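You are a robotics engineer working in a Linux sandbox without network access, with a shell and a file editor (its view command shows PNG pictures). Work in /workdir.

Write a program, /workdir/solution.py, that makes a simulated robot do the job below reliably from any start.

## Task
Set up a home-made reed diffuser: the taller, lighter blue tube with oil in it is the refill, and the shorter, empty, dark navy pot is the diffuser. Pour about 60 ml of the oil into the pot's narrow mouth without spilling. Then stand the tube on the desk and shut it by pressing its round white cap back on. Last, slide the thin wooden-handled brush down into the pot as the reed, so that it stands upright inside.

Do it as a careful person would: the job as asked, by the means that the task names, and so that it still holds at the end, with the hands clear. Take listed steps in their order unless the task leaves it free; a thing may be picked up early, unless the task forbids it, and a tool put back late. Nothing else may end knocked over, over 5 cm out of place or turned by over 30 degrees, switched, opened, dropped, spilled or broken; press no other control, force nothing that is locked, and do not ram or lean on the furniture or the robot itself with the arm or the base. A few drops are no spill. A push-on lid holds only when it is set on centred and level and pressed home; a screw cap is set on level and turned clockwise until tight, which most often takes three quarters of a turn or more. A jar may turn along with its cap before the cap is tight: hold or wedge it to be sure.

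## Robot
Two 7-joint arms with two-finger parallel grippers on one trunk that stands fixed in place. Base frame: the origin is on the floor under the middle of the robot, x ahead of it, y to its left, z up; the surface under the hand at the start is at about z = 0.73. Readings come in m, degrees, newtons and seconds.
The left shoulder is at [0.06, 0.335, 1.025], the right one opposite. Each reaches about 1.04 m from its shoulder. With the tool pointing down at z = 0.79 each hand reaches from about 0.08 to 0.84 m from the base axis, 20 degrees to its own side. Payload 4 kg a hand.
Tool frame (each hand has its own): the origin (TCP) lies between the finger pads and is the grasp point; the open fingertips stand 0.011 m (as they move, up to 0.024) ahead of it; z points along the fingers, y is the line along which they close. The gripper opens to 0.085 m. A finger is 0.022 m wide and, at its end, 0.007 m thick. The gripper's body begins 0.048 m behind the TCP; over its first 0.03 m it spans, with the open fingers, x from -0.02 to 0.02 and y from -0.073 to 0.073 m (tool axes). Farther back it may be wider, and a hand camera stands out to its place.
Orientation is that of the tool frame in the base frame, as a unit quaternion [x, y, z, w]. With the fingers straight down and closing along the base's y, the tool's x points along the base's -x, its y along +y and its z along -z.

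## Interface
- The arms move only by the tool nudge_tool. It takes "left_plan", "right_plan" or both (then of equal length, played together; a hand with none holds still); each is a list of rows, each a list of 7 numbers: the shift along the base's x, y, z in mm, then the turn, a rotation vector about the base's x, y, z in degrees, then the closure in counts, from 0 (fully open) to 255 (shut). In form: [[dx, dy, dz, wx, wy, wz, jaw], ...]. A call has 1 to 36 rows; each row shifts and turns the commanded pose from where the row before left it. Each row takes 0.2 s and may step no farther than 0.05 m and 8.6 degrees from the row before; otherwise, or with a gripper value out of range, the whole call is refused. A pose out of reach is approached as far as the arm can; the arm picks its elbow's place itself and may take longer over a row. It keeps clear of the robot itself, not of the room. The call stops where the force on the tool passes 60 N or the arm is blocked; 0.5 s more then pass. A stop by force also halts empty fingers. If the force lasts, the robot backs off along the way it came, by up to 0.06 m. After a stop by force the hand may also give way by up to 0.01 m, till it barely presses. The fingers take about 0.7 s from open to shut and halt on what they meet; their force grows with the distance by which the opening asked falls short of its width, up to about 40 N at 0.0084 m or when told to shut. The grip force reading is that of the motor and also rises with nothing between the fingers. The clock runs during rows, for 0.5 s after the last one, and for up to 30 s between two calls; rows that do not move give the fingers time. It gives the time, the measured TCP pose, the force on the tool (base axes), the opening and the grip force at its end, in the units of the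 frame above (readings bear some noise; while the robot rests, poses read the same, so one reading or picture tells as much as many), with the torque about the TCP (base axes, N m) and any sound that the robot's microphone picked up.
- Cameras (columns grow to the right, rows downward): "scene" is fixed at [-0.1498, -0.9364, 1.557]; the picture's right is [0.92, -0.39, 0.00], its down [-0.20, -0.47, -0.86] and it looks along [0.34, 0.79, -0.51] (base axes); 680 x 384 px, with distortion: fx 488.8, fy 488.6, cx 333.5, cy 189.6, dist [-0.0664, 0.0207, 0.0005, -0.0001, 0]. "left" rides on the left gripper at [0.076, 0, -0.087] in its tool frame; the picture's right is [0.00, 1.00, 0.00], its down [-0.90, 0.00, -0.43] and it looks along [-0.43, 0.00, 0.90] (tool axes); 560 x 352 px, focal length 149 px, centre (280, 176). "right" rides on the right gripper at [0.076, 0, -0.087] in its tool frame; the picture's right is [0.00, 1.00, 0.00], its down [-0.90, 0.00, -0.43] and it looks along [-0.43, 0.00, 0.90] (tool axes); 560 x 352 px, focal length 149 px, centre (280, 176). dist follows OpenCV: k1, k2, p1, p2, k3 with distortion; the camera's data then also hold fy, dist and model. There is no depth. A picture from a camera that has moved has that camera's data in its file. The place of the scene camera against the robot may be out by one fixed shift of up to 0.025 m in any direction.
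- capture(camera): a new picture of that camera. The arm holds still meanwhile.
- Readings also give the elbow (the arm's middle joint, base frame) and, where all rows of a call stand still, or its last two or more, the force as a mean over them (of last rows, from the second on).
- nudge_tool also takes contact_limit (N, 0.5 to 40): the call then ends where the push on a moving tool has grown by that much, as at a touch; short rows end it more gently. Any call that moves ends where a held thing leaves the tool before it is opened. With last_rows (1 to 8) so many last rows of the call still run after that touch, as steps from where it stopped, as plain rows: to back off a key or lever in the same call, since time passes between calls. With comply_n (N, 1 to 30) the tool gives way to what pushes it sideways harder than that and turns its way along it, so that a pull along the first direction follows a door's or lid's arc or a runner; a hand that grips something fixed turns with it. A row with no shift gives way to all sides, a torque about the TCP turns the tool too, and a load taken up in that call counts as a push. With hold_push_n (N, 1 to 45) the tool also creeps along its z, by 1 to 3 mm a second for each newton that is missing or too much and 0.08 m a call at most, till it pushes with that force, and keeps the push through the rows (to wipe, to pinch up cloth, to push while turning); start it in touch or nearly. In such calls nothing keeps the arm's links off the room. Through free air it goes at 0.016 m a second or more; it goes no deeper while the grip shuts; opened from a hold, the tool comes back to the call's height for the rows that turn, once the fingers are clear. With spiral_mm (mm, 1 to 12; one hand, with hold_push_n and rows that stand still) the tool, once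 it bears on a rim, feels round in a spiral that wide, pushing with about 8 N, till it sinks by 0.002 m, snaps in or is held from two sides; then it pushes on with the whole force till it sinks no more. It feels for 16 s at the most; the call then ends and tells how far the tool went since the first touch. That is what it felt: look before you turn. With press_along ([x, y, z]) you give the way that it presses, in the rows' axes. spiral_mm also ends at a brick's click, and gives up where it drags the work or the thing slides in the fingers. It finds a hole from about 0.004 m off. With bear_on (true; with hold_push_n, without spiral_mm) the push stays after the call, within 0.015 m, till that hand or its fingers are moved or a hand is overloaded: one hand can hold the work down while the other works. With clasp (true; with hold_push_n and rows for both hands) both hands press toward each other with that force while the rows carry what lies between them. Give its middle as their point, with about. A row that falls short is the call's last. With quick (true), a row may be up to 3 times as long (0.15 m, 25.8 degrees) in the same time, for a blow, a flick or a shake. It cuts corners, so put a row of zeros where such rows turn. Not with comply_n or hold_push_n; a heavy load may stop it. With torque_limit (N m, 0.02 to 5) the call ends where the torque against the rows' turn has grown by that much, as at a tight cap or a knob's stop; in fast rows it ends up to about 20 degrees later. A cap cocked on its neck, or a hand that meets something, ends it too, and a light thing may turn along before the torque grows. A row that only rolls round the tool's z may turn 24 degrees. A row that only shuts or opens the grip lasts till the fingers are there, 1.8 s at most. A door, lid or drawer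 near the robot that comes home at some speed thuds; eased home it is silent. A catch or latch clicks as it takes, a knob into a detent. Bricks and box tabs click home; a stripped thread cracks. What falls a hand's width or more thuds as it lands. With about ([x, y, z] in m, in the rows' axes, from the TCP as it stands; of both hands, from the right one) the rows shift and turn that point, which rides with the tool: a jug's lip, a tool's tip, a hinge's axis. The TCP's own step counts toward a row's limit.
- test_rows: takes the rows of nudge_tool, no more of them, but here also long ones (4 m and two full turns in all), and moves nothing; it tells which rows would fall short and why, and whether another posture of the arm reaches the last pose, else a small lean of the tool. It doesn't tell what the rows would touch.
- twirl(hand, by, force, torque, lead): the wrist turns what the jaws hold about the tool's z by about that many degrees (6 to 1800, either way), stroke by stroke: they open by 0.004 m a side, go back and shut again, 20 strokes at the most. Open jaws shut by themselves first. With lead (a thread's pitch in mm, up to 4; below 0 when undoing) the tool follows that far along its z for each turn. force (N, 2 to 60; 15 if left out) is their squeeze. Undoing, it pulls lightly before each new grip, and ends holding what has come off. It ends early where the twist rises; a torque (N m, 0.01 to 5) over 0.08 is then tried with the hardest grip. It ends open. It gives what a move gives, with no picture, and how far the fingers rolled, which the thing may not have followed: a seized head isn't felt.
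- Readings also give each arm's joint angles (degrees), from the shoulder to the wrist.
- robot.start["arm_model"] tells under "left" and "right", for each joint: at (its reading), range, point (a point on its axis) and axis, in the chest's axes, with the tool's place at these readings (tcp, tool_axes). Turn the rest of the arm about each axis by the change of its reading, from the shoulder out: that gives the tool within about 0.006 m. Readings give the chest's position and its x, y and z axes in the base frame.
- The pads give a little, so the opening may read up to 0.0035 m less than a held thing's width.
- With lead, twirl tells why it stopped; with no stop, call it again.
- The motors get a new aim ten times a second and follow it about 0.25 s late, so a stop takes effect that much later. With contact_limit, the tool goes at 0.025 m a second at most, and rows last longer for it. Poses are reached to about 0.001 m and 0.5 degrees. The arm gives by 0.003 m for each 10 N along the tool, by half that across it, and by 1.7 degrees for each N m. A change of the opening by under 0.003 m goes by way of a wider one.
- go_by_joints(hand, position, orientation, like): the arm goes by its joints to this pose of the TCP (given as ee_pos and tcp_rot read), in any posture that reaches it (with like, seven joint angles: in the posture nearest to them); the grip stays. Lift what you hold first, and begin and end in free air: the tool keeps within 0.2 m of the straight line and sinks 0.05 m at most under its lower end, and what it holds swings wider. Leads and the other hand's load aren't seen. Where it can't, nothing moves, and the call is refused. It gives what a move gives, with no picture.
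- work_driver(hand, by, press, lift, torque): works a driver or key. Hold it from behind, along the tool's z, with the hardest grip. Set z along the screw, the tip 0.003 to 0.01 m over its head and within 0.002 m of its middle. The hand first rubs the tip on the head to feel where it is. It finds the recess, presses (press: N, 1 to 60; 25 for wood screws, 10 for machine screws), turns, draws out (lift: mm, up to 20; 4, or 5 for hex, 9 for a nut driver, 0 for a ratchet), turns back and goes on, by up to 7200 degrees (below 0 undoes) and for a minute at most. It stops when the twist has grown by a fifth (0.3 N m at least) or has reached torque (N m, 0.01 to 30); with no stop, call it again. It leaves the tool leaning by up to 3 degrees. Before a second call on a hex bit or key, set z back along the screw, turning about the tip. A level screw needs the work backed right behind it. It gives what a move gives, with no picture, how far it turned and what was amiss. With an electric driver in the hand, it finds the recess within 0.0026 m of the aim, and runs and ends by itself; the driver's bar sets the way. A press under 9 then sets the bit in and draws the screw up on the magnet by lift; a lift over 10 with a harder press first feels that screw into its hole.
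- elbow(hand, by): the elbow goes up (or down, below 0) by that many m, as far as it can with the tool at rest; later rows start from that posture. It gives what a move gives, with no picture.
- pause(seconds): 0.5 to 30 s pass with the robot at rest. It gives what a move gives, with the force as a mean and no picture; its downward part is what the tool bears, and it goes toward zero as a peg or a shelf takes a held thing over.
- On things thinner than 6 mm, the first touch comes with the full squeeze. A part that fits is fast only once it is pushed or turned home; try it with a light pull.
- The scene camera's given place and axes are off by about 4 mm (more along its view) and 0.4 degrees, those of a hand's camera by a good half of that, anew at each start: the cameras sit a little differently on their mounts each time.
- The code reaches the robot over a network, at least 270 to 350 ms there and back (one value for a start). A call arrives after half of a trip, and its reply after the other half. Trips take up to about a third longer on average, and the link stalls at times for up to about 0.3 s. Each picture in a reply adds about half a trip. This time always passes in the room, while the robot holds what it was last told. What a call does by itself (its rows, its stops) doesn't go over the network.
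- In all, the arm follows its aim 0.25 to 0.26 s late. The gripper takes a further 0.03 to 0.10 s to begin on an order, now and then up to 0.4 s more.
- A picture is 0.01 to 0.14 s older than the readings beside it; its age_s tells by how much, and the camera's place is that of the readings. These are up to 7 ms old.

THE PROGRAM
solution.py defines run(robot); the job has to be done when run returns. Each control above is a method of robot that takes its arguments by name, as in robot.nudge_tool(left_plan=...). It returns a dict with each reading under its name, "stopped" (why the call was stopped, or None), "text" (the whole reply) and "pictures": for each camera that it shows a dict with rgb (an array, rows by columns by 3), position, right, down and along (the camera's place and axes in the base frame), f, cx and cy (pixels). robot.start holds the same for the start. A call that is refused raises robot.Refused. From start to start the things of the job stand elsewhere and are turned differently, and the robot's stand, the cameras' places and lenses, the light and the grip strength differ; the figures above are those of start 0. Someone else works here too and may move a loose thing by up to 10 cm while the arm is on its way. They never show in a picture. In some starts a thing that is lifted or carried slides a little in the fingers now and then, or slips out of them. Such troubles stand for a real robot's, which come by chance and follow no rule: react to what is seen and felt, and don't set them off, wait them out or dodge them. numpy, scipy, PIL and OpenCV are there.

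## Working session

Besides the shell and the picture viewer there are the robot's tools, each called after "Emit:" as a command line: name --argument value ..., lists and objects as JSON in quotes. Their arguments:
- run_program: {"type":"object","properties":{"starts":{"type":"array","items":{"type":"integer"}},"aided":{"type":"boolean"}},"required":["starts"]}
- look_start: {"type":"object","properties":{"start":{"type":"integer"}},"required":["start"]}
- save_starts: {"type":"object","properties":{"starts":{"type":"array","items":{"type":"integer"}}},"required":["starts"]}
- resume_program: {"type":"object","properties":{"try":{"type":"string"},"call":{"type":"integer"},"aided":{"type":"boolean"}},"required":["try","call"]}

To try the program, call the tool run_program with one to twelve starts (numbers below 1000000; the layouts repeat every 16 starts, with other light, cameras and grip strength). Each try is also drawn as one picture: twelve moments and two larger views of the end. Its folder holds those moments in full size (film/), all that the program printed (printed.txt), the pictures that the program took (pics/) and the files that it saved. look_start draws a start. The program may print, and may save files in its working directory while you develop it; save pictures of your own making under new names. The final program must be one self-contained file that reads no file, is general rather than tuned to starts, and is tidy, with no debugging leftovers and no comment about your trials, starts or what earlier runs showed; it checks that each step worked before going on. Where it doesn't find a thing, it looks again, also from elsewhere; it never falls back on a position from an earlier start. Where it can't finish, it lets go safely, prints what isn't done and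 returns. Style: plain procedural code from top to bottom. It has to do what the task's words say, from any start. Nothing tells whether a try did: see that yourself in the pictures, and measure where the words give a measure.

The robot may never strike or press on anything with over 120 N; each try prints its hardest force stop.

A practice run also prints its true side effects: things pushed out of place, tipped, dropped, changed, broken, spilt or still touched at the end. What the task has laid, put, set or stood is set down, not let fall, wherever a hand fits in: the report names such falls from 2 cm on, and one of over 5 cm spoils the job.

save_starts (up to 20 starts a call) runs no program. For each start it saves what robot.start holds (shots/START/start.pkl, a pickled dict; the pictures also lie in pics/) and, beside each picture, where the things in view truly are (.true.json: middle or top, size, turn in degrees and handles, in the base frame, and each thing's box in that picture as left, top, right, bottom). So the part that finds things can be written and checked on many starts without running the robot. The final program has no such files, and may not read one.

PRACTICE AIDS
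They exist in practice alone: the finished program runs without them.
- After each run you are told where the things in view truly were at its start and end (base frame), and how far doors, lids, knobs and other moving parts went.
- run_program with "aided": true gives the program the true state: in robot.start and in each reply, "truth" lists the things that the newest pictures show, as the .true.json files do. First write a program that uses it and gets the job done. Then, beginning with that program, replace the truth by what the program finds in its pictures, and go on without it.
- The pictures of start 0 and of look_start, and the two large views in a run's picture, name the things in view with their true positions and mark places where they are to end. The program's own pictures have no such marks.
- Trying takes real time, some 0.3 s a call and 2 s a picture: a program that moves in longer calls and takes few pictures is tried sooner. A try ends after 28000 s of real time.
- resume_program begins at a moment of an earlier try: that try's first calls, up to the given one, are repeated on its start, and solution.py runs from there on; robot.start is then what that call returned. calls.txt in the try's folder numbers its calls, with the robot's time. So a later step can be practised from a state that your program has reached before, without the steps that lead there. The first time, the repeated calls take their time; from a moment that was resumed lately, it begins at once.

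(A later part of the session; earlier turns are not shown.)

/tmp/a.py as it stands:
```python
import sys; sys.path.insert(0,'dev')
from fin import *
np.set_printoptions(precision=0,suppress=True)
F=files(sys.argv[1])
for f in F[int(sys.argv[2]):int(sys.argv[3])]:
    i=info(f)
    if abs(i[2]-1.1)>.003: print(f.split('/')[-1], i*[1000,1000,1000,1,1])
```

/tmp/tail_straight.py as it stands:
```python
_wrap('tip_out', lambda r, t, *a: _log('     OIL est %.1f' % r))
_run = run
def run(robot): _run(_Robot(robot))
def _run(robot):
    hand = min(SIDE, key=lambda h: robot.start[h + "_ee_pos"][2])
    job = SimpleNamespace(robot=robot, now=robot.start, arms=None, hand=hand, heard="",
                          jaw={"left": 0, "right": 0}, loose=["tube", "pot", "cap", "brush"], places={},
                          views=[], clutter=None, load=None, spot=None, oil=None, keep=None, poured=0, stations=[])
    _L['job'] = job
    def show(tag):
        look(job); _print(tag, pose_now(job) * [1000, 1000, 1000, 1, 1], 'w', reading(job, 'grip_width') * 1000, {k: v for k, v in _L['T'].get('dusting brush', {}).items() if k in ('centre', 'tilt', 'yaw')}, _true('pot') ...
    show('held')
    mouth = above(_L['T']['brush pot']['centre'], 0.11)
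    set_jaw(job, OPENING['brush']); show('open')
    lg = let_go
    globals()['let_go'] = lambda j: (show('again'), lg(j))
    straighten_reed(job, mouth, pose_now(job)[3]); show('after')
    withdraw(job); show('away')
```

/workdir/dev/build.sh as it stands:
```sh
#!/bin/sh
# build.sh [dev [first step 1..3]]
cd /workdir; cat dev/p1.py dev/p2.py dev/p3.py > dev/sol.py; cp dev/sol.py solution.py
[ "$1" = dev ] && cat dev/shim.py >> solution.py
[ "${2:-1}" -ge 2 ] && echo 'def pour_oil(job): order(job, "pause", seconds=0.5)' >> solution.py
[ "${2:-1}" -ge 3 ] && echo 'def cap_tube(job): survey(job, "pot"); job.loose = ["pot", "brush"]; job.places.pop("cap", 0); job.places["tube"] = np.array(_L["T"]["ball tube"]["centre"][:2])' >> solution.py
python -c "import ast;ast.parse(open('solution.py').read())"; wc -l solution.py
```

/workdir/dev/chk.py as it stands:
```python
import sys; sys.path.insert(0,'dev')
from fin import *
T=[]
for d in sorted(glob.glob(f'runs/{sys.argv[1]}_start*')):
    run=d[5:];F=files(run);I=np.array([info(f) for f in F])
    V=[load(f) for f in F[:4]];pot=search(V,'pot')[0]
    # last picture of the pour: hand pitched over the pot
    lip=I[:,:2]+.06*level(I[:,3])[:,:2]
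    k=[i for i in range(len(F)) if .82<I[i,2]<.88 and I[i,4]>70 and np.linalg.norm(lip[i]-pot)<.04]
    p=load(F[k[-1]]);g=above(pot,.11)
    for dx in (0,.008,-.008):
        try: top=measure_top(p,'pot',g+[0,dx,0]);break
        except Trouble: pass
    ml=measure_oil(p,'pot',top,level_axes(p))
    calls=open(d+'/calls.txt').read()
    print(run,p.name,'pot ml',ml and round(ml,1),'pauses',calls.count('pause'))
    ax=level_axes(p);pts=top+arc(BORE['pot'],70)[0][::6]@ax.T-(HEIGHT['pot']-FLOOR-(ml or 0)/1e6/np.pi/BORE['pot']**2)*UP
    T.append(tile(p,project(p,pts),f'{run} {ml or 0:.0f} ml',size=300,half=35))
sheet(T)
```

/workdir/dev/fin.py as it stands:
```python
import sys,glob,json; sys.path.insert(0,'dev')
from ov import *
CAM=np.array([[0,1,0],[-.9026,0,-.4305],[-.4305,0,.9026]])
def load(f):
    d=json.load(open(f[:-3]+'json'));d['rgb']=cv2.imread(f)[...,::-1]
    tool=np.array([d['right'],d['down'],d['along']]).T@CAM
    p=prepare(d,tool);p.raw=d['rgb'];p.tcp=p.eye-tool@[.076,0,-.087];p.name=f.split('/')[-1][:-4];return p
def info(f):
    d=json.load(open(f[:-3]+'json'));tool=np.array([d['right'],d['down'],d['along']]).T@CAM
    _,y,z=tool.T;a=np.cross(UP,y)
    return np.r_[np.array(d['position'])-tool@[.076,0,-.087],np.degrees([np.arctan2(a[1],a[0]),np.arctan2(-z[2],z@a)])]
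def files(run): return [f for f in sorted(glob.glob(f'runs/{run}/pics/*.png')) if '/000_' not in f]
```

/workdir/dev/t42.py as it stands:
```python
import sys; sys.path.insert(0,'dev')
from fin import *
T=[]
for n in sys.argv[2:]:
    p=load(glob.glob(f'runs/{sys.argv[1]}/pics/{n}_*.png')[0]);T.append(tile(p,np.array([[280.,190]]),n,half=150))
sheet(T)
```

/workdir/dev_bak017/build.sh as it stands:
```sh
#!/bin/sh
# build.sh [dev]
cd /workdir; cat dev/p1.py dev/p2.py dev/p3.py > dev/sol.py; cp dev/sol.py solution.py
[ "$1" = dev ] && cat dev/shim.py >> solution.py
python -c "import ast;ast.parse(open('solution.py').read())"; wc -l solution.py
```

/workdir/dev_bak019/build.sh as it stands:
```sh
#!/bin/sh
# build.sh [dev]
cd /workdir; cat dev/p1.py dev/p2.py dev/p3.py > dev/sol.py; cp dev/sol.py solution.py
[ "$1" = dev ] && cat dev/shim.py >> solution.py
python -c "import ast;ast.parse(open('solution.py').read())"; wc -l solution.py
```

Emit:
run_program --starts '[125,126,127,128,129,130,131,132,133,134,135,136]'

```text
start 125: the program ran to its end; ended at 393 s after 145 calls; force stops 0; side effects: none; picture: runs/056_start125/film.png
truly, at the start (base frame, m): ball tube middle [0.394, 0.042, 0.797], turned -61.0 degrees; brush pot middle [0.41, 0.336, 0.785], turned -92.0 degrees; dusting brush middle [0.4, -0.172, 0.734], turned -180.0 degrees; brush pot top [0.41, 0.336, 0.736], turned -92.0 degrees; ball tube cap middle [0.35, -0.1, 0.741], turned 180.0 degrees; table tennis ball middle [0.57, -0.065, 0.754], turned -15.0 degrees; table tennis ball middle [0.598, -0.02, 0.754], turned -112.0 degrees; table tennis ball middle [0.585, -0.13, 0.754], turned 179.0 degrees; ball tray middle [0.61, -0.08, 0.746], turned 180.0 degrees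; mug middle [0.57, 0.35, 0.777], turned -140.0 degrees; table tennis ball middle [0.64, -0.075, 0.754], turned 82.0 degrees; sponge middle [0.545, 0.18, 0.746]; table tennis ball middle [0.65, -0.015, 0.754], turned 151.0 degrees
truly, at the end (base frame, m): ball tube middle [0.428, 0.069, 0.797], turned -60.0 degrees; brush pot middle [0.41, 0.336, 0.785], turned -92.0 degrees; dusting brush middle [0.402, 0.318, 0.833], turned 163.0 degrees; brush pot top [0.41, 0.336, 0.736], turned -92.0 degrees; mug middle [0.57, 0.35, 0.777], turned -140.0 degrees; ball tube cap middle [0.428, 0.069, 0.868], turned 180.0 degrees; usb stick middle [0.586, -0.275, 0.734], turned -110.0 degrees; sponge middle [0.545, 0.18, 0.746]; table tennis ball middle [0.585, -0.13, 0.754], turned 179.0 degrees; cracked ball middle [0.646, -0.147, 0.751], turned -83.0 degrees; plastic tub middle [0.817, 0.062, 0.956], turned 180.0 degrees; table tennis ball middle [0.57, -0.065, 0.754], turned -15.0 degrees; table tennis ball middle [0.64, -0.075, 0.754], turned 82.0 degrees; ball tray middle [0.61, -0.08, 0.746], turned 180.0 degrees; gamepad plug middle [0.673, -0.511, 0.742], turned 13.0 degrees; wooden riser middle [0.817, 0.062, 0.809], turned 180.0 degrees

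start 126: the program ran to its end; ended at 512 s after 215 calls; force stops 0; side effects: none; picture: runs/056_start126/film.png
truly, at the start (base frame, m): ball tube middle [0.489, -0.12, 0.797], turned -121.0 degrees; brush pot middle [0.347, 0.058, 0.785], turned -38.0 degrees; dusting brush middle [0.4, -0.222, 0.734], turned -180.0 degrees; brush pot top [0.347, 0.058, 0.736], turned -38.0 degrees; sponge middle [0.545, 0.13, 0.746]; usb stick middle [0.586, -0.325, 0.734], turned -110.0 degrees; table tennis ball middle [0.585, -0.18, 0.754], turned 179.0 degrees; ball tube cap middle [0.35, -0.15, 0.741], turned 180.0 degrees; plastic tub middle [0.817, 0.012, 0.956], turned 180.0 degrees; mug middle [0.57, 0.3, 0.777], turned -140.0 degrees; table tennis ball middle [0.598, -0.07, 0.754], turned -112.0 degrees; cracked ball middle [0.646, -0.197, 0.751], turned -83.0 degrees; table tennis ball middle [0.57, -0.115, 0.754], turned -15.0 degrees; table tennis ball middle [0.65, -0.065, 0.754], turned 151.0 degrees; ball tray middle [0.61, -0.13, 0.746], turned 180.0 degrees
truly, at the end (base frame, m): ball tube middle [0.493, -0.05, 0.797], turned -115.0 degrees; brush pot middle [0.347, 0.058, 0.785], turned -38.0 degrees; dusting brush middle [0.352, 0.039, 0.834], turned -165.0 degrees; brush pot top [0.347, 0.058, 0.736], turned -38.0 degrees; mug middle [0.57, 0.3, 0.777], turned -140.0 degrees; ball tube cap middle [0.493, -0.05, 0.868], turned -180.0 degrees; table tennis ball middle [0.585, -0.18, 0.754], turned 179.0 degrees; usb stick middle [0.586, -0.325, 0.734], turned -110.0 degrees; cracked ball middle [0.646, -0.197, 0.751], turned -83.0 degrees; sponge middle [0.545, 0.13, 0.746]; table tennis ball middle [0.57, -0.115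, 0.754], turned -15.0 degrees; table tennis ball middle [0.64, -0.125, 0.754], turned 82.0 degrees; ball tray middle [0.61, -0.13, 0.746], turned 180.0 degrees; table tennis ball middle [0.598, -0.07, 0.754], turned -112.0 degrees; table tennis ball middle [0.65, -0.065, 0.754], turned 151.0 degrees
While bringing the brush to the pot: a move was stopped in row 5 (right hand): the held thing left the tool; the commanded pose is now the measured one.
While standing the brush in the pot: the brush does not stand in the pot.
While bringing the brush to the pot: a move was stopped in row 5 (right hand): the held thing left the tool; the commanded pose is now the measured one.
While standing the brush in the pot: the brush does not stand in the pot.

start 127: the program ran to its end; ended at 476 s after 180 calls; force stops 0; side effects: none; picture: runs/056_start127/film.png
truly, at the start (base frame, m): ball tube middle [0.489, -0.079, 0.797], turned -66.0 degrees; brush pot middle [0.45, 0.331, 0.785], turned -115.0 degrees; dusting brush middle [0.4, -0.222, 0.734], turned -180.0 degrees; brush pot top [0.45, 0.331, 0.736], turned -115.0 degrees; ball tube cap middle [0.35, -0.15, 0.741], turned 180.0 degrees; table tennis ball middle [0.585, -0.18, 0.754], turned 179.0 degrees; table tennis ball middle [0.57, -0.115, 0.754], turned -15.0 degrees
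truly, at the end (base frame, m): ball tube middle [0.469, -0.008, 0.797], turned -67.0 degrees; brush pot middle [0.45, 0.331, 0.785], turned -115.0 degrees; dusting brush middle [0.45, 0.351, 0.834], turned 0.0 degrees; brush pot top [0.45, 0.331, 0.736], turned -115.0 degrees; mug middle [0.57, 0.3, 0.777], turned -140.0 degrees; table tennis ball middle [0.585, -0.18, 0.754], turned 179.0 degrees; usb stick middle [0.586, -0.325, 0.734], turned -110.0 degrees; ball tube cap middle [0.469, -0.008, 0.868], turned 180.0 degrees; cracked ball middle [0.646, -0.197, 0.751], turned -83.0 degrees; sponge middle [0.545, 0.13, 0.746]; table tennis ball middle [0.57, -0.115, 0.754], turned -15.0 degrees; table tennis ball middle [0.64, -0.125, 0.754], turned 82.0 degrees; ball tray middle [0.61, -0.13, 0.746], turned 180.0 degrees; table tennis ball middle [0.598, -0.07, 0.754], turned -112.0 degrees; table tennis ball middle [0.65, -0.065, 0.754], turned 151.0 degrees

start 128: the program ran to its end; ended at 399 s after 151 calls; force stops 0; side effects: none; picture: runs/056_start128/film.png
truly, at the start (base frame, m): ball tube middle [0.44, -0.068, 0.797], turned 120.0 degrees; brush pot middle [0.303, 0.355, 0.785], turned -98.0 degrees; dusting brush middle [0.4, -0.222, 0.734], turned -180.0 degrees; brush pot top [0.303, 0.355, 0.736], turned -98.0 degrees; ball tube cap middle [0.35, -0.15, 0.741], turned 180.0 degrees; table tennis ball middle [0.57, -0.115, 0.754], turned -15.0 degrees; table tennis ball middle [0.585, -0.18, 0.754], turned 179.0 degrees; table tennis ball middle [0.598, -0.07, 0.754], turned -112.0 degrees; table tennis ball middle [0.64, -0.125, 0.754], turned 82.0 degrees; ball tray middle [0.61, -0.13, 0.746], turned 180.0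 degrees; cracked ball middle [0.646, -0.197, 0.751], turned -83.0 degrees; table tennis ball middle [0.65, -0.065, 0.754], turned 151.0 degrees; plastic tub middle [0.817, 0.012, 0.956], turned 180.0 degrees; usb stick middle [0.586, -0.325, 0.734], turned -110.0 degrees
truly, at the end (base frame, m): ball tube middle [0.478, -0.017, 0.797], turned 121.0 degrees; brush pot middle [0.303, 0.355, 0.785], turned -98.0 degrees; dusting brush middle [0.307, 0.336, 0.833], turned -164.0 degrees; brush pot top [0.303, 0.355, 0.736], turned -98.0 degrees; mug middle [0.57, 0.3, 0.777], turned -140.0 degrees; table tennis ball middle [0.585, -0.18, 0.754], turned 179.0 degrees; usb stick middle [0.586, -0.325, 0.734], turned -110.0 degrees; ball tube cap middle [0.478, -0.017, 0.868], turned 180.0 degrees; cracked ball middle [0.646, -0.197, 0.751], turned -83.0 degrees; sponge middle [0.545, 0.13, 0.746]; table tennis ball middle [0.57, -0.115, 0.754], turned -15.0 degrees; table tennis ball middle [0.64, -0.125, 0.754], turned 82.0 degrees; ball tray middle [0.61, -0.13, 0.746], turned 180.0 degrees; table tennis ball middle [0.598, -0.07, 0.754], turned -112.0 degrees; plastic tub middle [0.817, 0.012, 0.956], turned 180.0 degrees; table tennis ball middle [0.65, -0.065, 0.754], turned 151.0 degrees
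truly, parts that move: top pedestal drawer slides from 0 (shut) to 455 (open) mm: 0 at the start, 0 to 0 on the way, 0 at the end

start 129: the program ran to its end; ended at 472 s after 189 calls; force stops 0; side effects: none; picture: runs/056_start129/film.png
truly, at the start (base frame, m): ball tube middle [0.483, -0.156, 0.797], turned -108.0 degrees; brush pot middle [0.312, 0.259, 0.785], turned 65.0 degrees; dusting brush middle [0.4, -0.272, 0.734], turned -180.0 degrees; brush pot top [0.312, 0.259, 0.736], turned 65.0 degrees; table tennis ball middle [0.585, -0.23, 0.754], turned 179.0 degrees; table tennis ball middle [0.57, -0.165, 0.754], turned -15.0 degrees; ball tube cap middle [0.35, -0.2, 0.741], turned 180.0 degrees; cracked ball middle [0.646, -0.247, 0.751], turned -83.0 degrees; table tennis ball middle [0.598, -0.12, 0.754], turned -112.0 degrees; table tennis ball middle [0.64, -0.175, 0.754], turned 82.0 degrees; ball tray middle [0.61, -0.18, 0.746], turned 180.0 degrees; usb stick middle [0.586, -0.375, 0.734], turned -110.0 degrees; table tennis ball middle [0.65, -0.115, 0.754], turned 151.0 degrees; sponge middle [0.545, 0.08, 0.746]; mug middle [0.57, 0.25, 0.777], turned -140.0 degrees; plastic tub middle [0.817, -0.038, 0.956], turned 180.0 degrees
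truly, at the end (base frame, m): ball tube middle [0.5, -0.095, 0.797], turned -109.0 degrees; brush pot middle [0.312, 0.259, 0.785], turned 65.0 degrees; dusting brush middle [0.321, 0.248, 0.829], turned -31.0 degrees; brush pot top [0.312, 0.259, 0.736], turned 65.0 degrees; ball tube cap middle [0.5, -0.095, 0.868], turned 180.0 degrees; mug middle [0.57, 0.25, 0.777], turned -140.0 degrees; table tennis ball middle [0.585, -0.23, 0.754], turned 179.0 degrees; cracked ball middle [0.646, -0.247, 0.751], turned -83.0 degrees; table tennis ball middle [0.57, -0.165, 0.754], turned -15.0 degrees; usb stick middle [0.586, -0.375, 0.734], turned -110.0 degrees; table tennis ball middle [0.64, -0.175, 0.754], turned 82.0 degrees; ball tray middle [0.61, -0.18, 0.746], turned 180.0 degrees; table tennis ball middle [0.598, -0.12, 0.754], turned -112.0 degrees; table tennis ball middle [0.65, -0.115, 0.754], turned 151.0 degrees; plastic tub middle [0.817, -0.038, 0.956], turned 180.0 degrees; sponge middle [0.545, 0.08, 0.746]
While bringing the brush to the pot: a move was stopped in row 9 (right hand): the held thing left the tool; the commanded pose is now the measured one.
While standing the brush in the pot: the brush does not stand in the pot.

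start 130: the program ran to its end; ended at 359 s after 143 calls; force stops 0; side effects: none; picture: runs/056_start130/film.png
truly, at the start (base frame, m): ball tube middle [0.437, -0.057, 0.797], turned -86.0 degrees; brush pot middle [0.485, 0.196, 0.785], turned -75.0 degrees; dusting brush middle [0.45, -0.222, 0.734], turned -180.0 degrees; brush pot top [0.485, 0.196, 0.736], turned -75.0 degrees; ball tube cap middle [0.4, -0.15, 0.741], turned 180.0 degrees
truly, at the end (base frame, m): ball tube middle [0.4, 0.008, 0.797], turned -85.0 degrees; brush pot middle [0.485, 0.196, 0.785], turned -75.0 degrees; dusting brush middle [0.492, 0.177, 0.834], turned -164.0 degrees; brush pot top [0.485, 0.196, 0.736], turned -75.0 degrees; mug middle [0.62, 0.3, 0.777], turned -140.0 degrees; table tennis ball middle [0.635, -0.18, 0.754], turned 179.0 degrees; usb stick middle [0.636, -0.325, 0.734], turned -110.0 degrees; cracked ball middle [0.696, -0.197, 0.751], turned -83.0 degrees; ball tube cap middle [0.4, 0.008, 0.868], turned -180.0 degrees; sponge middle [0.595, 0.13, 0.746]; table tennis ball middle [0.62, -0.115, 0.754], turned -15.0 degrees; table tennis ball middle [0.69, -0.125, 0.754], turned 82.0 degrees; ball tray middle [0.66, -0.13, 0.746], turned 180.0 degrees; table tennis ball middle [0.648, -0.07, 0.754], turned -112.0 degrees; table tennis ball middle [0.7, -0.065, 0.754], turned 151.0 degrees

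start 131: the program ran to its end; ended at 407 s after 148 calls; force stops 0; side effects: none; picture: runs/056_start131/film.png
truly, at the start (base frame, m): ball tube middle [0.485, -0.064, 0.797], turned -47.0 degrees; brush pot middle [0.393, 0.196, 0.785], turned 116.0 degrees; dusting brush middle [0.4, -0.222, 0.734], turned -180.0 degrees; brush pot top [0.393, 0.196, 0.736], turned 116.0 degrees; sponge middle [0.545, 0.13, 0.746]; mug middle [0.57, 0.3, 0.777], turned -140.0 degrees; ball tube cap middle [0.35, -0.15, 0.741], turned 180.0 degrees; table tennis ball middle [0.585, -0.18, 0.754], turned 179.0 degrees; table tennis ball middle [0.598, -0.07, 0.754], turned -112.0 degrees; plastic tub middle [0.817, 0.012, 0.956], turned 180.0 degrees; table tennis ball middle [0.57, -0.115, 0.754], turned -15.0 degrees; usb stick middle [0.586, -0.325, 0.734], turned -110.0 degrees; table tennis ball middle [0.65, -0.065, 0.754], turned 151.0 degrees; cracked ball middle [0.646, -0.197, 0.751], turned -83.0 degrees
truly, at the end (base frame, m): ball tube middle [0.473, -0.001, 0.797], turned -47.0 degrees; brush pot middle [0.393, 0.196, 0.785], turned 116.0 degrees; dusting brush middle [0.408, 0.183, 0.834], turned -135.0 degrees; brush pot top [0.393, 0.196, 0.736], turned 116.0 degrees; mug middle [0.57, 0.3, 0.777], turned -140.0 degrees; table tennis ball middle [0.585, -0.18, 0.754], turned 179.0 degrees; usb stick middle [0.586, -0.325, 0.734], turned -110.0 degrees; cracked ball middle [0.646, -0.197, 0.751], turned -83.0 degrees; ball tube cap middle [0.473, -0.001, 0.868], turned -180.0 degrees; sponge middle [0.545, 0.13, 0.746]; table tennis ball middle [0.57, -0.115, 0.754], turned -15.0 degrees; table tennis ball middle [0.64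, -0.125, 0.754], turned 82.0 degrees; ball tray middle [0.61, -0.13, 0.746], turned 180.0 degrees; table tennis ball middle [0.598, -0.07, 0.754], turned -112.0 degrees; plastic tub middle [0.817, 0.012, 0.956], turned 180.0 degrees; table tennis ball middle [0.65, -0.065, 0.754], turned 151.0 degrees
truly, parts that move: top pedestal drawer slides from 0 (shut) to 455 (open) mm: 0 at the start, 0 to 0 on the way, 0 at the end

start 132: the program ran to its end; ended at 396 s after 151 calls; force stops 0; side effects: none; picture: runs/056_start132/film.png
truly, at the start (base frame, m): ball tube middle [0.454, -0.153, 0.797], turned 92.0 degrees; brush pot middle [0.322, 0.301, 0.785], turned 2.0 degrees; dusting brush middle [0.4, -0.272, 0.734], turned -180.0 degrees; brush pot top [0.322, 0.301, 0.736], turned 2.0 degrees; ball tube cap middle [0.35, -0.2, 0.741], turned 180.0 degrees; table tennis ball middle [0.57, -0.165, 0.754], turned -15.0 degrees; table tennis ball middle [0.585, -0.23, 0.754], turned 179.0 degrees; table tennis ball middle [0.598, -0.12, 0.754], turned -112.0 degrees; ball tray middle [0.61, -0.18, 0.746], turned 180.0 degrees; table tennis ball middle [0.64, -0.175, 0.754], turned 82.0 degrees; sponge middle [0.545, 0.08, 0.746]; mug middle [0.57, 0.25, 0.777], turned -140.0 degrees; cracked ball middle [0.646, -0.247, 0.751], turned -83.0 degrees; table tennis ball middle [0.65, -0.115, 0.754], turned 151.0 degrees; usb stick middle [0.586, -0.375, 0.734], turned -110.0 degrees
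truly, at the end (base frame, m): ball tube middle [0.471, -0.063, 0.797], turned 91.0 degrees; brush pot middle [0.322, 0.301, 0.785], turned 2.0 degrees; dusting brush middle [0.338, 0.29, 0.834], turned -136.0 degrees; brush pot top [0.322, 0.301, 0.736], turned 2.0 degrees; mug middle [0.57, 0.25, 0.777], turned -140.0 degrees; ball tube cap middle [0.471, -0.063, 0.868], turned 179.0 degrees; table tennis ball middle [0.585, -0.23, 0.754], turned 179.0 degrees; cracked ball middle [0.646, -0.247, 0.751], turned -83.0 degrees; table tennis ball middle [0.57, -0.165, 0.754], turned -15.0 degrees; usb stick middle [0.586, -0.375, 0.734], turned -110.0 degrees; table tennis ball middle [0.64, -0.175, 0.754], turned 82.0 degrees; ball tray middle [0.61, -0.18, 0.746], turned 180.0 degrees; table tennis ball middle [0.598, -0.12, 0.754], turned -112.0 degrees; table tennis ball middle [0.65, -0.115, 0.754], turned 151.0 degrees; plastic tub middle [0.817, -0.038, 0.956], turned 180.0 degrees; sponge middle [0.545, 0.08, 0.746]

start 133: the program ran to its end; ended at 367 s after 139 calls; force stops 0; side effects: none; picture: runs/056_start133/film.png
truly, at the start (base frame, m): ball tube middle [0.417, -0.045, 0.797], turned -155.0 degrees; brush pot middle [0.52, 0.017, 0.785], turned 85.0 degrees; dusting brush middle [0.4, -0.222, 0.734], turned -180.0 degrees; brush pot top [0.52, 0.017, 0.736], turned 85.0 degrees; sponge middle [0.545, 0.13, 0.746]; mug middle [0.57, 0.3, 0.777], turned -140.0 degrees; table tennis ball middle [0.598, -0.07, 0.754], turned -112.0 degrees; plastic tub middle [0.817, 0.012, 0.956], turned 180.0 degrees; ball tube cap middle [0.35, -0.15, 0.741], turned 180.0 degrees; table tennis ball middle [0.57, -0.115, 0.754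], turned -15.0 degrees; table tennis ball middle [0.65, -0.065, 0.754], turned 151.0 degrees
truly, at the end (base frame, m): ball tube middle [0.38, 0.012, 0.797], turned -155.0 degrees; brush pot middle [0.52, 0.017, 0.785], turned 85.0 degrees; dusting brush middle [0.521, -0.003, 0.833], turned -177.0 degrees; brush pot top [0.52, 0.017, 0.736], turned 85.0 degrees; mug middle [0.57, 0.3, 0.777], turned -140.0 degrees; table tennis ball middle [0.585, -0.18, 0.754], turned 179.0 degrees; usb stick middle [0.586, -0.325, 0.734], turned -110.0 degrees; cracked ball middle [0.646, -0.197, 0.751], turned -83.0 degrees; sponge middle [0.545, 0.13, 0.746]; table tennis ball middle [0.57, -0.115, 0.754], turned -15.0 degrees; table tennis ball middle [0.64, -0.125, 0.754], turned 82.0 degrees; ball tube cap middle [0.38, 0.013, 0.869], turned 178.0 degrees; ball tray middle [0.61, -0.13, 0.746], turned 180.0 degrees; table tennis ball middle [0.598, -0.07, 0.754], turned -112.0 degrees; plastic tub middle [0.817, 0.012, 0.956], turned 180.0 degrees; table tennis ball middle [0.65, -0.065, 0.754], turned 151.0 degrees

start 134: the program ran to its end; ended at 369 s after 137 calls; force stops 0; side effects: none; picture: runs/056_start134/film.png
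truly, at the start (base frame, m): ball tube middle [0.376, -0.015, 0.797], turned 63.0 degrees; brush pot middle [0.279, 0.028, 0.785], turned 151.0 degrees; dusting brush middle [0.4, -0.222, 0.734], turned -180.0 degrees; brush pot top [0.279, 0.028, 0.736], turned 151.0 degrees; ball tube cap middle [0.35, -0.15, 0.741], turned 180.0 degrees; table tennis ball middle [0.585, -0.18, 0.754], turned 179.0 degrees; table tennis ball middle [0.57, -0.115, 0.754], turned -15.0 degrees
truly, at the end (base frame, m): ball tube middle [0.418, 0.016, 0.797], turned 65.0 degrees; brush pot middle [0.279, 0.028, 0.785], turned 151.0 degrees; dusting brush middle [0.288, 0.011, 0.834], turned -148.0 degrees; brush pot top [0.279, 0.028, 0.736], turned 151.0 degrees; mug middle [0.57, 0.3, 0.777], turned -140.0 degrees; table tennis ball middle [0.585, -0.18, 0.754], turned 179.0 degrees; usb stick middle [0.586, -0.325, 0.734], turned -110.0 degrees; cracked ball middle [0.646, -0.197, 0.751], turned -83.0 degrees; ball tube cap middle [0.418, 0.016, 0.868], turned -180.0 degrees; sponge middle [0.545, 0.13, 0.746]; table tennis ball middle [0.57, -0.115, 0.754], turned -15.0 degrees; table tennis ball middle [0.64, -0.125, 0.754], turned 82.0 degrees; ball tray middle [0.61, -0.13, 0.746], turned 180.0 degrees; table tennis ball middle [0.598, -0.07, 0.754], turned -112.0 degrees; table tennis ball middle [0.65, -0.065, 0.754], turned 151.0 degrees

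start 135: the program ran to its end; ended at 349 s after 139 calls; force stops 0; side effects: none; picture: runs/056_start135/film.png
truly, at the start (base frame, m): ball tube middle [0.447, -0.066, 0.797], turned -112.0 degrees; brush pot middle [0.481, 0.093, 0.785], turned -67.0 degrees; dusting brush middle [0.45, -0.222, 0.734], turned -180.0 degrees; brush pot top [0.481, 0.093, 0.736], turned -67.0 degrees; sponge middle [0.595, 0.13, 0.746]; ball tube cap middle [0.4, -0.15, 0.741], turned 180.0 degrees; mug middle [0.62, 0.3, 0.777], turned -140.0 degrees; table tennis ball middle [0.62, -0.115, 0.754], turned -15.0 degrees; table tennis ball middle [0.635, -0.18, 0.754], turned 179.0 degrees; table tennis ball middle [0.648, -0.07, 0.754], turned -112.0 degrees
truly, at the end (base frame, m): ball tube middle [0.386, -0.005, 0.797], turned -113.0 degrees; brush pot middle [0.481, 0.093, 0.785], turned -67.0 degrees; dusting brush middle [0.49, 0.075, 0.833], turned -149.0 degrees; brush pot top [0.481, 0.093, 0.736], turned -67.0 degrees; mug middle [0.62, 0.3, 0.777], turned -140.0 degrees; table tennis ball middle [0.635, -0.18, 0.754], turned 179.0 degrees; usb stick middle [0.636, -0.325, 0.734], turned -110.0 degrees; cracked ball middle [0.696, -0.197, 0.751], turned -83.0 degrees; sponge middle [0.595, 0.13, 0.746]; table tennis ball middle [0.62, -0.115, 0.754], turned -15.0 degrees; ball tube cap middle [0.386, -0.005, 0.869], turned 180.0 degrees; table tennis ball middle [0.69, -0.125, 0.754], turned 82.0 degrees; ball tray middle [0.66, -0.13, 0.746], turned 180.0 degrees; table tennis ball middle [0.648, -0.07, 0.754], turned -112.0 degrees; table tennis ball middle [0.7, -0.065, 0.754], turned 151.0 degrees

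start 136: the program ran to its end; ended at 350 s after 139 calls; force stops 0; side effects: none; picture: runs/056_start136/film.png
truly, at the start (base frame, m): ball tube middle [0.457, -0.074, 0.797], turned 124.0 degrees; brush pot middle [0.409, 0.01, 0.785], turned 139.0 degrees; dusting brush middle [0.4, -0.222, 0.734], turned -180.0 degrees; brush pot top [0.409, 0.01, 0.736], turned 139.0 degrees; usb stick middle [0.586, -0.325, 0.734], turned -110.0 degrees; table tennis ball middle [0.585, -0.18, 0.754], turned 179.0 degrees; ball tube cap middle [0.35, -0.15, 0.741], turned 180.0 degrees; cracked ball middle [0.646, -0.197, 0.751], turned -83.0 degrees; table tennis ball middle [0.57, -0.115, 0.754], turned -15.0 degrees; sponge middle [0.545, 0.13, 0.746]; ball tray middle [0.61, -0.13, 0.746], turned 180.0 degrees; table tennis ball middle [0.64, -0.125, 0.754], turned 82.0 degrees
truly, at the end (base frame, m): ball tube middle [0.497, -0.05, 0.797], turned 124.0 degrees; brush pot middle [0.409, 0.01, 0.785], turned 139.0 degrees; dusting brush middle [0.392, -0.001, 0.834], turned 122.0 degrees; brush pot top [0.409, 0.01, 0.736], turned 139.0 degrees; mug middle [0.57, 0.3, 0.777], turned -140.0 degrees; ball tube cap middle [0.497, -0.05, 0.868], turned 180.0 degrees; table tennis ball middle [0.585, -0.18, 0.754], turned 179.0 degrees; usb stick middle [0.586, -0.325, 0.734], turned -110.0 degrees; cracked ball middle [0.646, -0.197, 0.751], turned -83.0 degrees; sponge middle [0.545, 0.13, 0.746]; table tennis ball middle [0.57, -0.115, 0.754], turned -15.0 degrees; table tennis ball middle [0.64, -0.125, 0.754], turned 82.0 degrees; ball tray middle [0.61, -0.13, 0.746], turned 180.0 degrees; table tennis ball middle [0.598, -0.07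, 0.754], turned -112.0 degrees; plastic tub middle [0.817, 0.012, 0.956], turned 180.0 degrees; table tennis ball middle [0.65, -0.065, 0.754], turned 151.0 degrees
```

```bash
cd /workdir; python dev/chk.py 056
```

```text
056_start125 059_left pot ml 65.2 pauses 2
056_start126 058_left pot ml 58.7 pauses 2
056_start127 061_left pot ml 58.8 pauses 2
056_start128 064_left pot ml 57.5 pauses 2
056_start129 064_left pot ml 60.0 pauses 2
056_start130 058_left pot ml 54.8 pauses 2
056_start131 058_left pot ml 56.2 pauses 2
056_start132 064_right pot ml 60.7 pauses 2
056_start133 053_left pot ml 56.0 pauses 2
056_start134 053_right pot ml 62.3 pauses 2
056_start135 055_left pot ml 59.6 pauses 2
056_start136 053_right pot ml 61.4 pauses 2
```

```bash
cd /workdir; cp dev/v.png dev/oil056.png; python /tmp/a.py 056_start129 -32 1000; echo;  python /tmp/a.py 056_start127 -32 1000
```

```text
108_left.png [ 351. -201.  924.    0.   90.]
113_left.png [ 351. -200.  785.    0.   90.]
116_left.png [426. -95. 924.   0.  90.]
119_left.png [501. -93. 900.   0.  90.]
150_right.png [ 399. -197.  924.   90.  105.]
152_right.png [ 398. -193.  808.   90.  105.]
159_right.png [ 397. -207.  786.   89.  105.]
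190_right.png [ 372. -177.  925.   90.  105.]
192_right.png [ 372. -169.  809.   90.  105.]
201_right.png [ 373. -187.  786.   89.  105.]
204_right.png [362. 206. 980. 135. 106.]
206_right.png [ 327.  238. 1064.  135.   15.]
209_right.png [ 328.  238. 1028.  135.   15.]
212_right.png [336. 229. 919. 135.  13.]
214_right.png [337. 229. 920. 135.  13.]

103_left.png [ 348. -151.  927.    0.   90.]
108_left.png [ 348. -153.  783.    0.   90.]
111_left.png [390.  -9. 924.   0.  90.]
114_left.png [466.  -9. 903.   0.  90.]
145_right.png [ 446. -142.  925.  -92.  105.]
147_right.png [ 449. -141.  809.  -91.  105.]
153_right.png [ 453. -117.  757.  -93.  105.]
160_right.png [ 414. -170.  756.  -47.  105.]
180_left.png [ 397. -158.  925.  133.  105.]
183_left.png [ 403. -157.  808.  133.  105.]
189_left.png [ 411. -170.  787.  133.  105.]
193_left.png [446. 400. 977. -90. 105.]
195_left.png [ 450.  359. 1067.  -90.   15.]
197_left.png [ 451.  359. 1016.  -90.   15.]
201_left.png [450. 374. 891. -90.  12.]
204_left.png [450. 374. 892. -90.  12.]
```

```bash
cd /workdir; python dev/t42.py 056_start129 192 201 204 206 209 212 214; cp dev/v.png dev/va.png; python dev/t42.py 056_start127 145 147 153 160; python -c "
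import cv2,numpy as np
cv2.imwrite('dev/v2.png',np.vstack([cv2.imread('dev/va.png'),cv2.imread('dev/v.png')]))"
```

```text
(no output)
```

View /workdir/dev/v2.png

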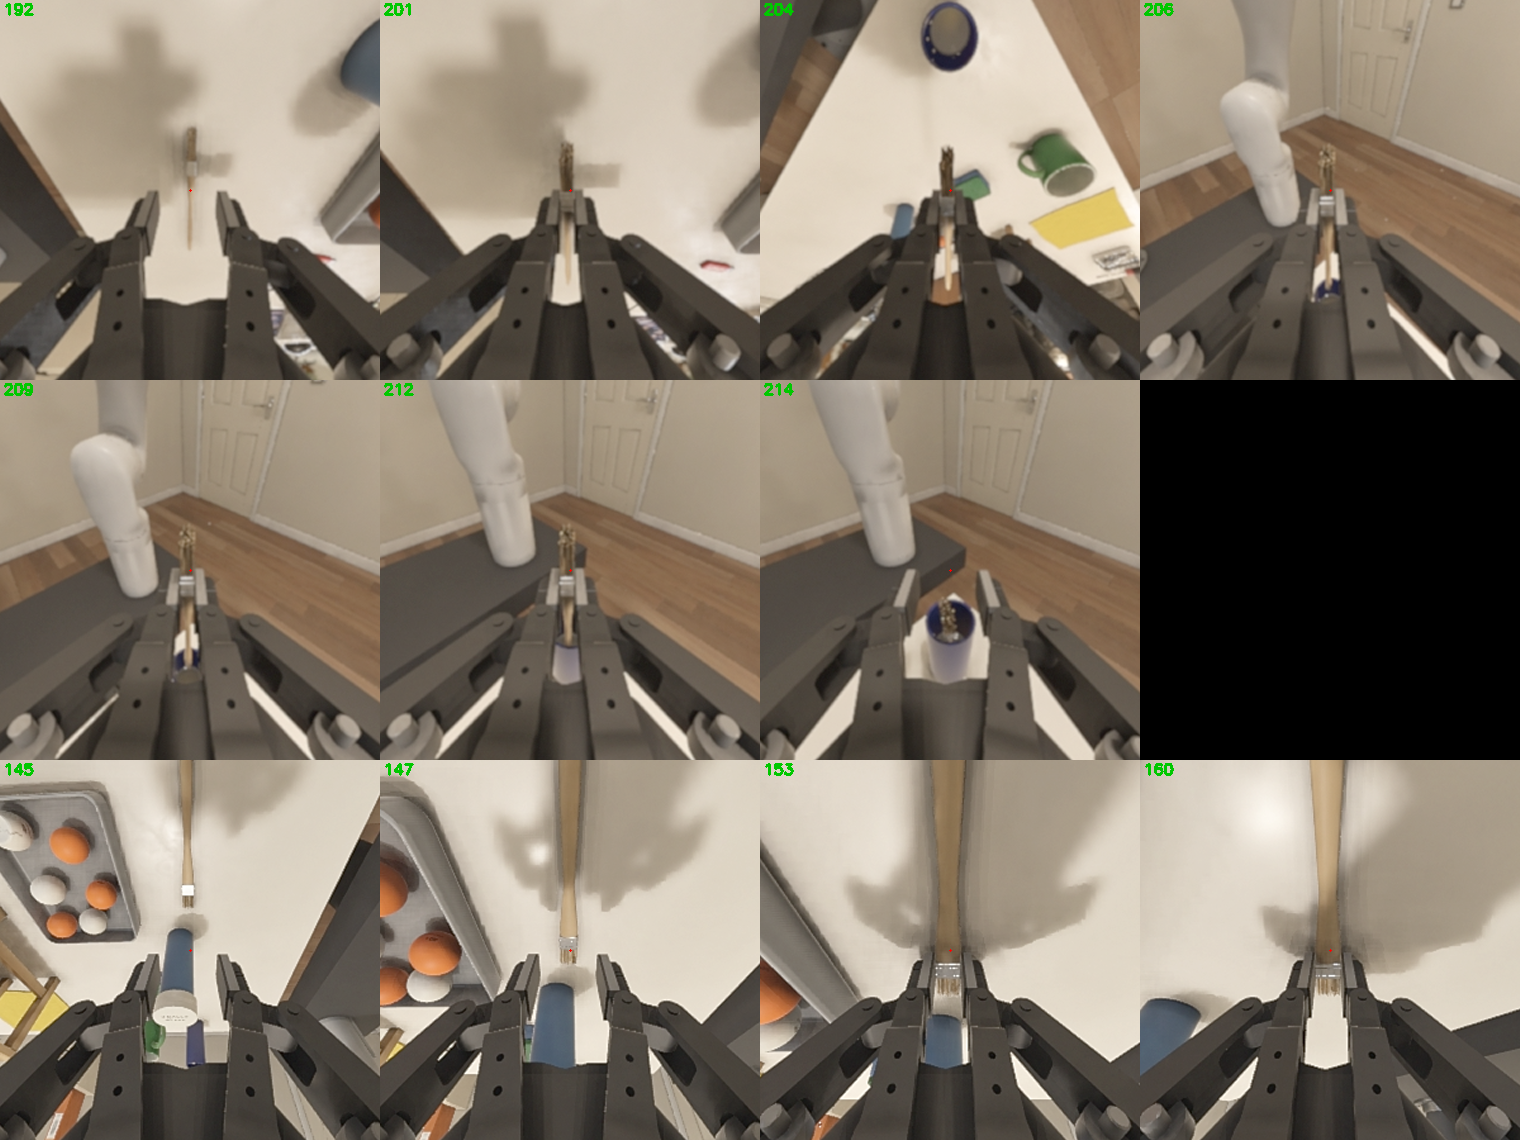

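```bash
cd /workdir; tail -22 runs/056_start129/calls.txt | tr '\n' ';'; dev/build.sh dev; sed -n '4,$p' /tmp/tail_straight.py >> solution.py
```

```text
168 420.9 s capture;169 426.4 s nudge_tool;170 426.8 s capture;171 429.5 s nudge_tool;172 429.9 s capture;173 433.7 s nudge_tool;174 437.8 s nudge_tool;175 438.1 s capture;176 440.1 s nudge_tool;177 440.5 s capture;178 444.0 s nudge_tool;179 445.9 s nudge_tool;180 452.8 s go_by_joints;181 453.1 s capture;182 457.5 s go_by_joints;183 457.9 s capture;184 460.6 s go_by_joints;185 461.0 s capture;186 463.5 s go_by_joints;187 464.0 s capture;188 470.5 s nudge_tool;189 471.9 s nudge_tool;1384 solution.py
```

Emit:
resume_program --try "056_start129" --call 173 --aided true

```text
start 129: the program ran to its end; ended at 443 s after 8 calls; force stops 0; side effects: none; picture: runs/057_start129/film.png
truly, at the start (base frame, m): ball tube middle [0.483, -0.156, 0.797], turned -108.0 degrees; brush pot middle [0.312, 0.259, 0.785], turned 65.0 degrees; dusting brush middle [0.4, -0.272, 0.734], turned -180.0 degrees; brush pot top [0.312, 0.259, 0.736], turned 65.0 degrees; table tennis ball middle [0.585, -0.23, 0.754], turned 179.0 degrees; table tennis ball middle [0.57, -0.165, 0.754], turned -15.0 degrees; ball tube cap middle [0.35, -0.2, 0.741], turned 180.0 degrees; cracked ball middle [0.646, -0.247, 0.751], turned -83.0 degrees; table tennis ball middle [0.598, -0.12, 0.754], turned -112.0 degrees; table tennis ball middle [0.64, -0.175, 0.754], turned 82.0 degrees; ball tray middle [0.61, -0.18, 0.746], turned 180.0 degrees; usb stick middle [0.586, -0.375, 0.734], turned -110.0 degrees; table tennis ball middle [0.65, -0.115, 0.754], turned 151.0 degrees; sponge middle [0.545, 0.08, 0.746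]; mug middle [0.57, 0.25, 0.777], turned -140.0 degrees; plastic tub middle [0.817, -0.038, 0.956], turned 180.0 degrees
truly, at the end (base frame, m): ball tube middle [0.5, -0.095, 0.797], turned -109.0 degrees; brush pot middle [0.312, 0.259, 0.785], turned 65.0 degrees; dusting brush middle [0.322, 0.245, 0.833], turned -44.0 degrees; brush pot top [0.312, 0.259, 0.736], turned 65.0 degrees; mug middle [0.57, 0.25, 0.777], turned -140.0 degrees; ball tube cap middle [0.5, -0.095, 0.868], turned 180.0 degrees; sponge middle [0.545, 0.08, 0.746]
held [328.4 238.4 967.5 134.8  15.6] w 8.4 {'centre': [0.318, 0.249, 0.911], 'yaw': -45.0, 'tilt': 1} TRUE [0.312, 0.259, 0.785] tilt 0
open [328.5 238.4 967.8 134.9  15.6] w 39.4 {'centre': [0.322, 0.245, 0.833], 'yaw': -44.0, 'tilt': 8} TRUE [0.312, 0.259, 0.785] tilt 0
after [328.5 238.4 967.8 134.9  15.6] w 39.4 {'centre': [0.322, 0.245, 0.833], 'yaw': -44.0, 'tilt': 8} TRUE [0.312, 0.259, 0.785] tilt 0
away [ 328.2  238.1 1100.5  135.    59.9] w 85.1 {'centre': [0.322, 0.245, 0.833], 'yaw': -44.0, 'tilt': 8} TRUE [0.312, 0.259, 0.785] tilt 0
```

```bash
cd /workdir; sed -i "s/^    show('held')/    _print(robot.start['text'][:900]); show('held')/" solution.py
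```

```text
(no output)
```

Emit:
resume_program --try "056_start129" --call 174 --aided true

```text
start 129: the program ran to its end; ended at 448 s after 8 calls; force stops 0; side effects: none; picture: runs/058_start129/film.png
truly, at the start (base frame, m): ball tube middle [0.483, -0.156, 0.797], turned -108.0 degrees; brush pot middle [0.312, 0.259, 0.785], turned 65.0 degrees; dusting brush middle [0.4, -0.272, 0.734], turned -180.0 degrees; brush pot top [0.312, 0.259, 0.736], turned 65.0 degrees; table tennis ball middle [0.585, -0.23, 0.754], turned 179.0 degrees; table tennis ball middle [0.57, -0.165, 0.754], turned -15.0 degrees; ball tube cap middle [0.35, -0.2, 0.741], turned 180.0 degrees; cracked ball middle [0.646, -0.247, 0.751], turned -83.0 degrees; table tennis ball middle [0.598, -0.12, 0.754], turned -112.0 degrees; table tennis ball middle [0.64, -0.175, 0.754], turned 82.0 degrees; ball tray middle [0.61, -0.18, 0.746], turned 180.0 degrees; usb stick middle [0.586, -0.375, 0.734], turned -110.0 degrees; table tennis ball middle [0.65, -0.115, 0.754], turned 151.0 degrees; sponge middle [0.545, 0.08, 0.746]; mug middle [0.57, 0.25, 0.777], turned -140.0 degrees; plastic tub middle [0.817, -0.038, 0.956], turned 180.0 degrees
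truly, at the end (base frame, m): ball tube middle [0.5, -0.095, 0.797], turned -109.0 degrees; brush pot middle [0.312, 0.259, 0.785], turned 65.0 degrees; dusting brush middle [0.321, 0.248, 0.829], turned -31.0 degrees; brush pot top [0.312, 0.259, 0.736], turned 65.0 degrees; mug middle [0.57, 0.25, 0.777], turned -140.0 degrees; ball tube cap middle [0.5, -0.095, 0.868], turned 180.0 degrees; sponge middle [0.545, 0.08, 0.746]
time_s: 437.8
left_ee_pos: [0.3998, 0.5801, 1.0998]
left_tcp_rot: [1.0, 0.001, 0.002, -0.001]
left_wrist_force: [0.3, -0.2, 0.3]
left_ft_torque: [0.01, -0.01, -0.01]
left_grip_width: 0.0853
left_grip_force: 0.0
left_joint angles: [-36.3, 14.8, 0.4, 79.3, -0.1, 85.8, 36.6]
left_elbow: [0.143, 0.3965, 1.4322]
right_ee_pos: [0.3368, 0.2293, 0.9201]
right_tcp_rot: [0.296, 0.724, 0.238, -0.575]
right_wrist_force: [-0.8, 0.2, -0.7]
right_ft_torque: [0.02, 0.01, 0.01]
right_grip_width: 0.0084
right_grip_force: 26.0
right_joint angles: [33.0, 64.0, -4.3, 70.7, -70.8, 85.5, 135.1]
right_elbow: [0.3813, -0.1273, 1.21]
right joints allow a turn about the tool's z of: [310.0, -40.0]
chest position: [0.0001, 0.0001, 1.025]
chest axes: [[1.0, 0.0, 0.0], [0.0, 1.0, 0.0], [0.0, 0.0, 1.0]]
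stopped in row 16 (right hand): the force on the tool changed by as much as was asked; the commanded pose now lies o
held [336.8 229.3 920.1 135.3  13. ] w 8.4 {'centre': [0.325, 0.241, 0.865], 'yaw': -45.0, 'tilt': 3} TRUE [0.313, 0.257, 0.786] tilt 2
open [337.8 229.4 920.1 135.3  13. ] w 39.199999999999996 {'centre': [0.321, 0.248, 0.829], 'yaw': -31.0, 'tilt': 19} TRUE [0.312, 0.259, 0.785] tilt 0
after [337.8 229.4 920.1 135.3  13. ] w 39.199999999999996 {'centre': [0.321, 0.248, 0.829], 'yaw': -31.0, 'tilt': 19} TRUE [0.312, 0.259, 0.785] tilt 0
away [ 337.8  228.6 1100.6  135.3   59.5] w 85.0 {'centre': [0.321, 0.248, 0.829], 'yaw': -31.0, 'tilt': 19} TRUE [0.312, 0.259, 0.785] tilt 0
```

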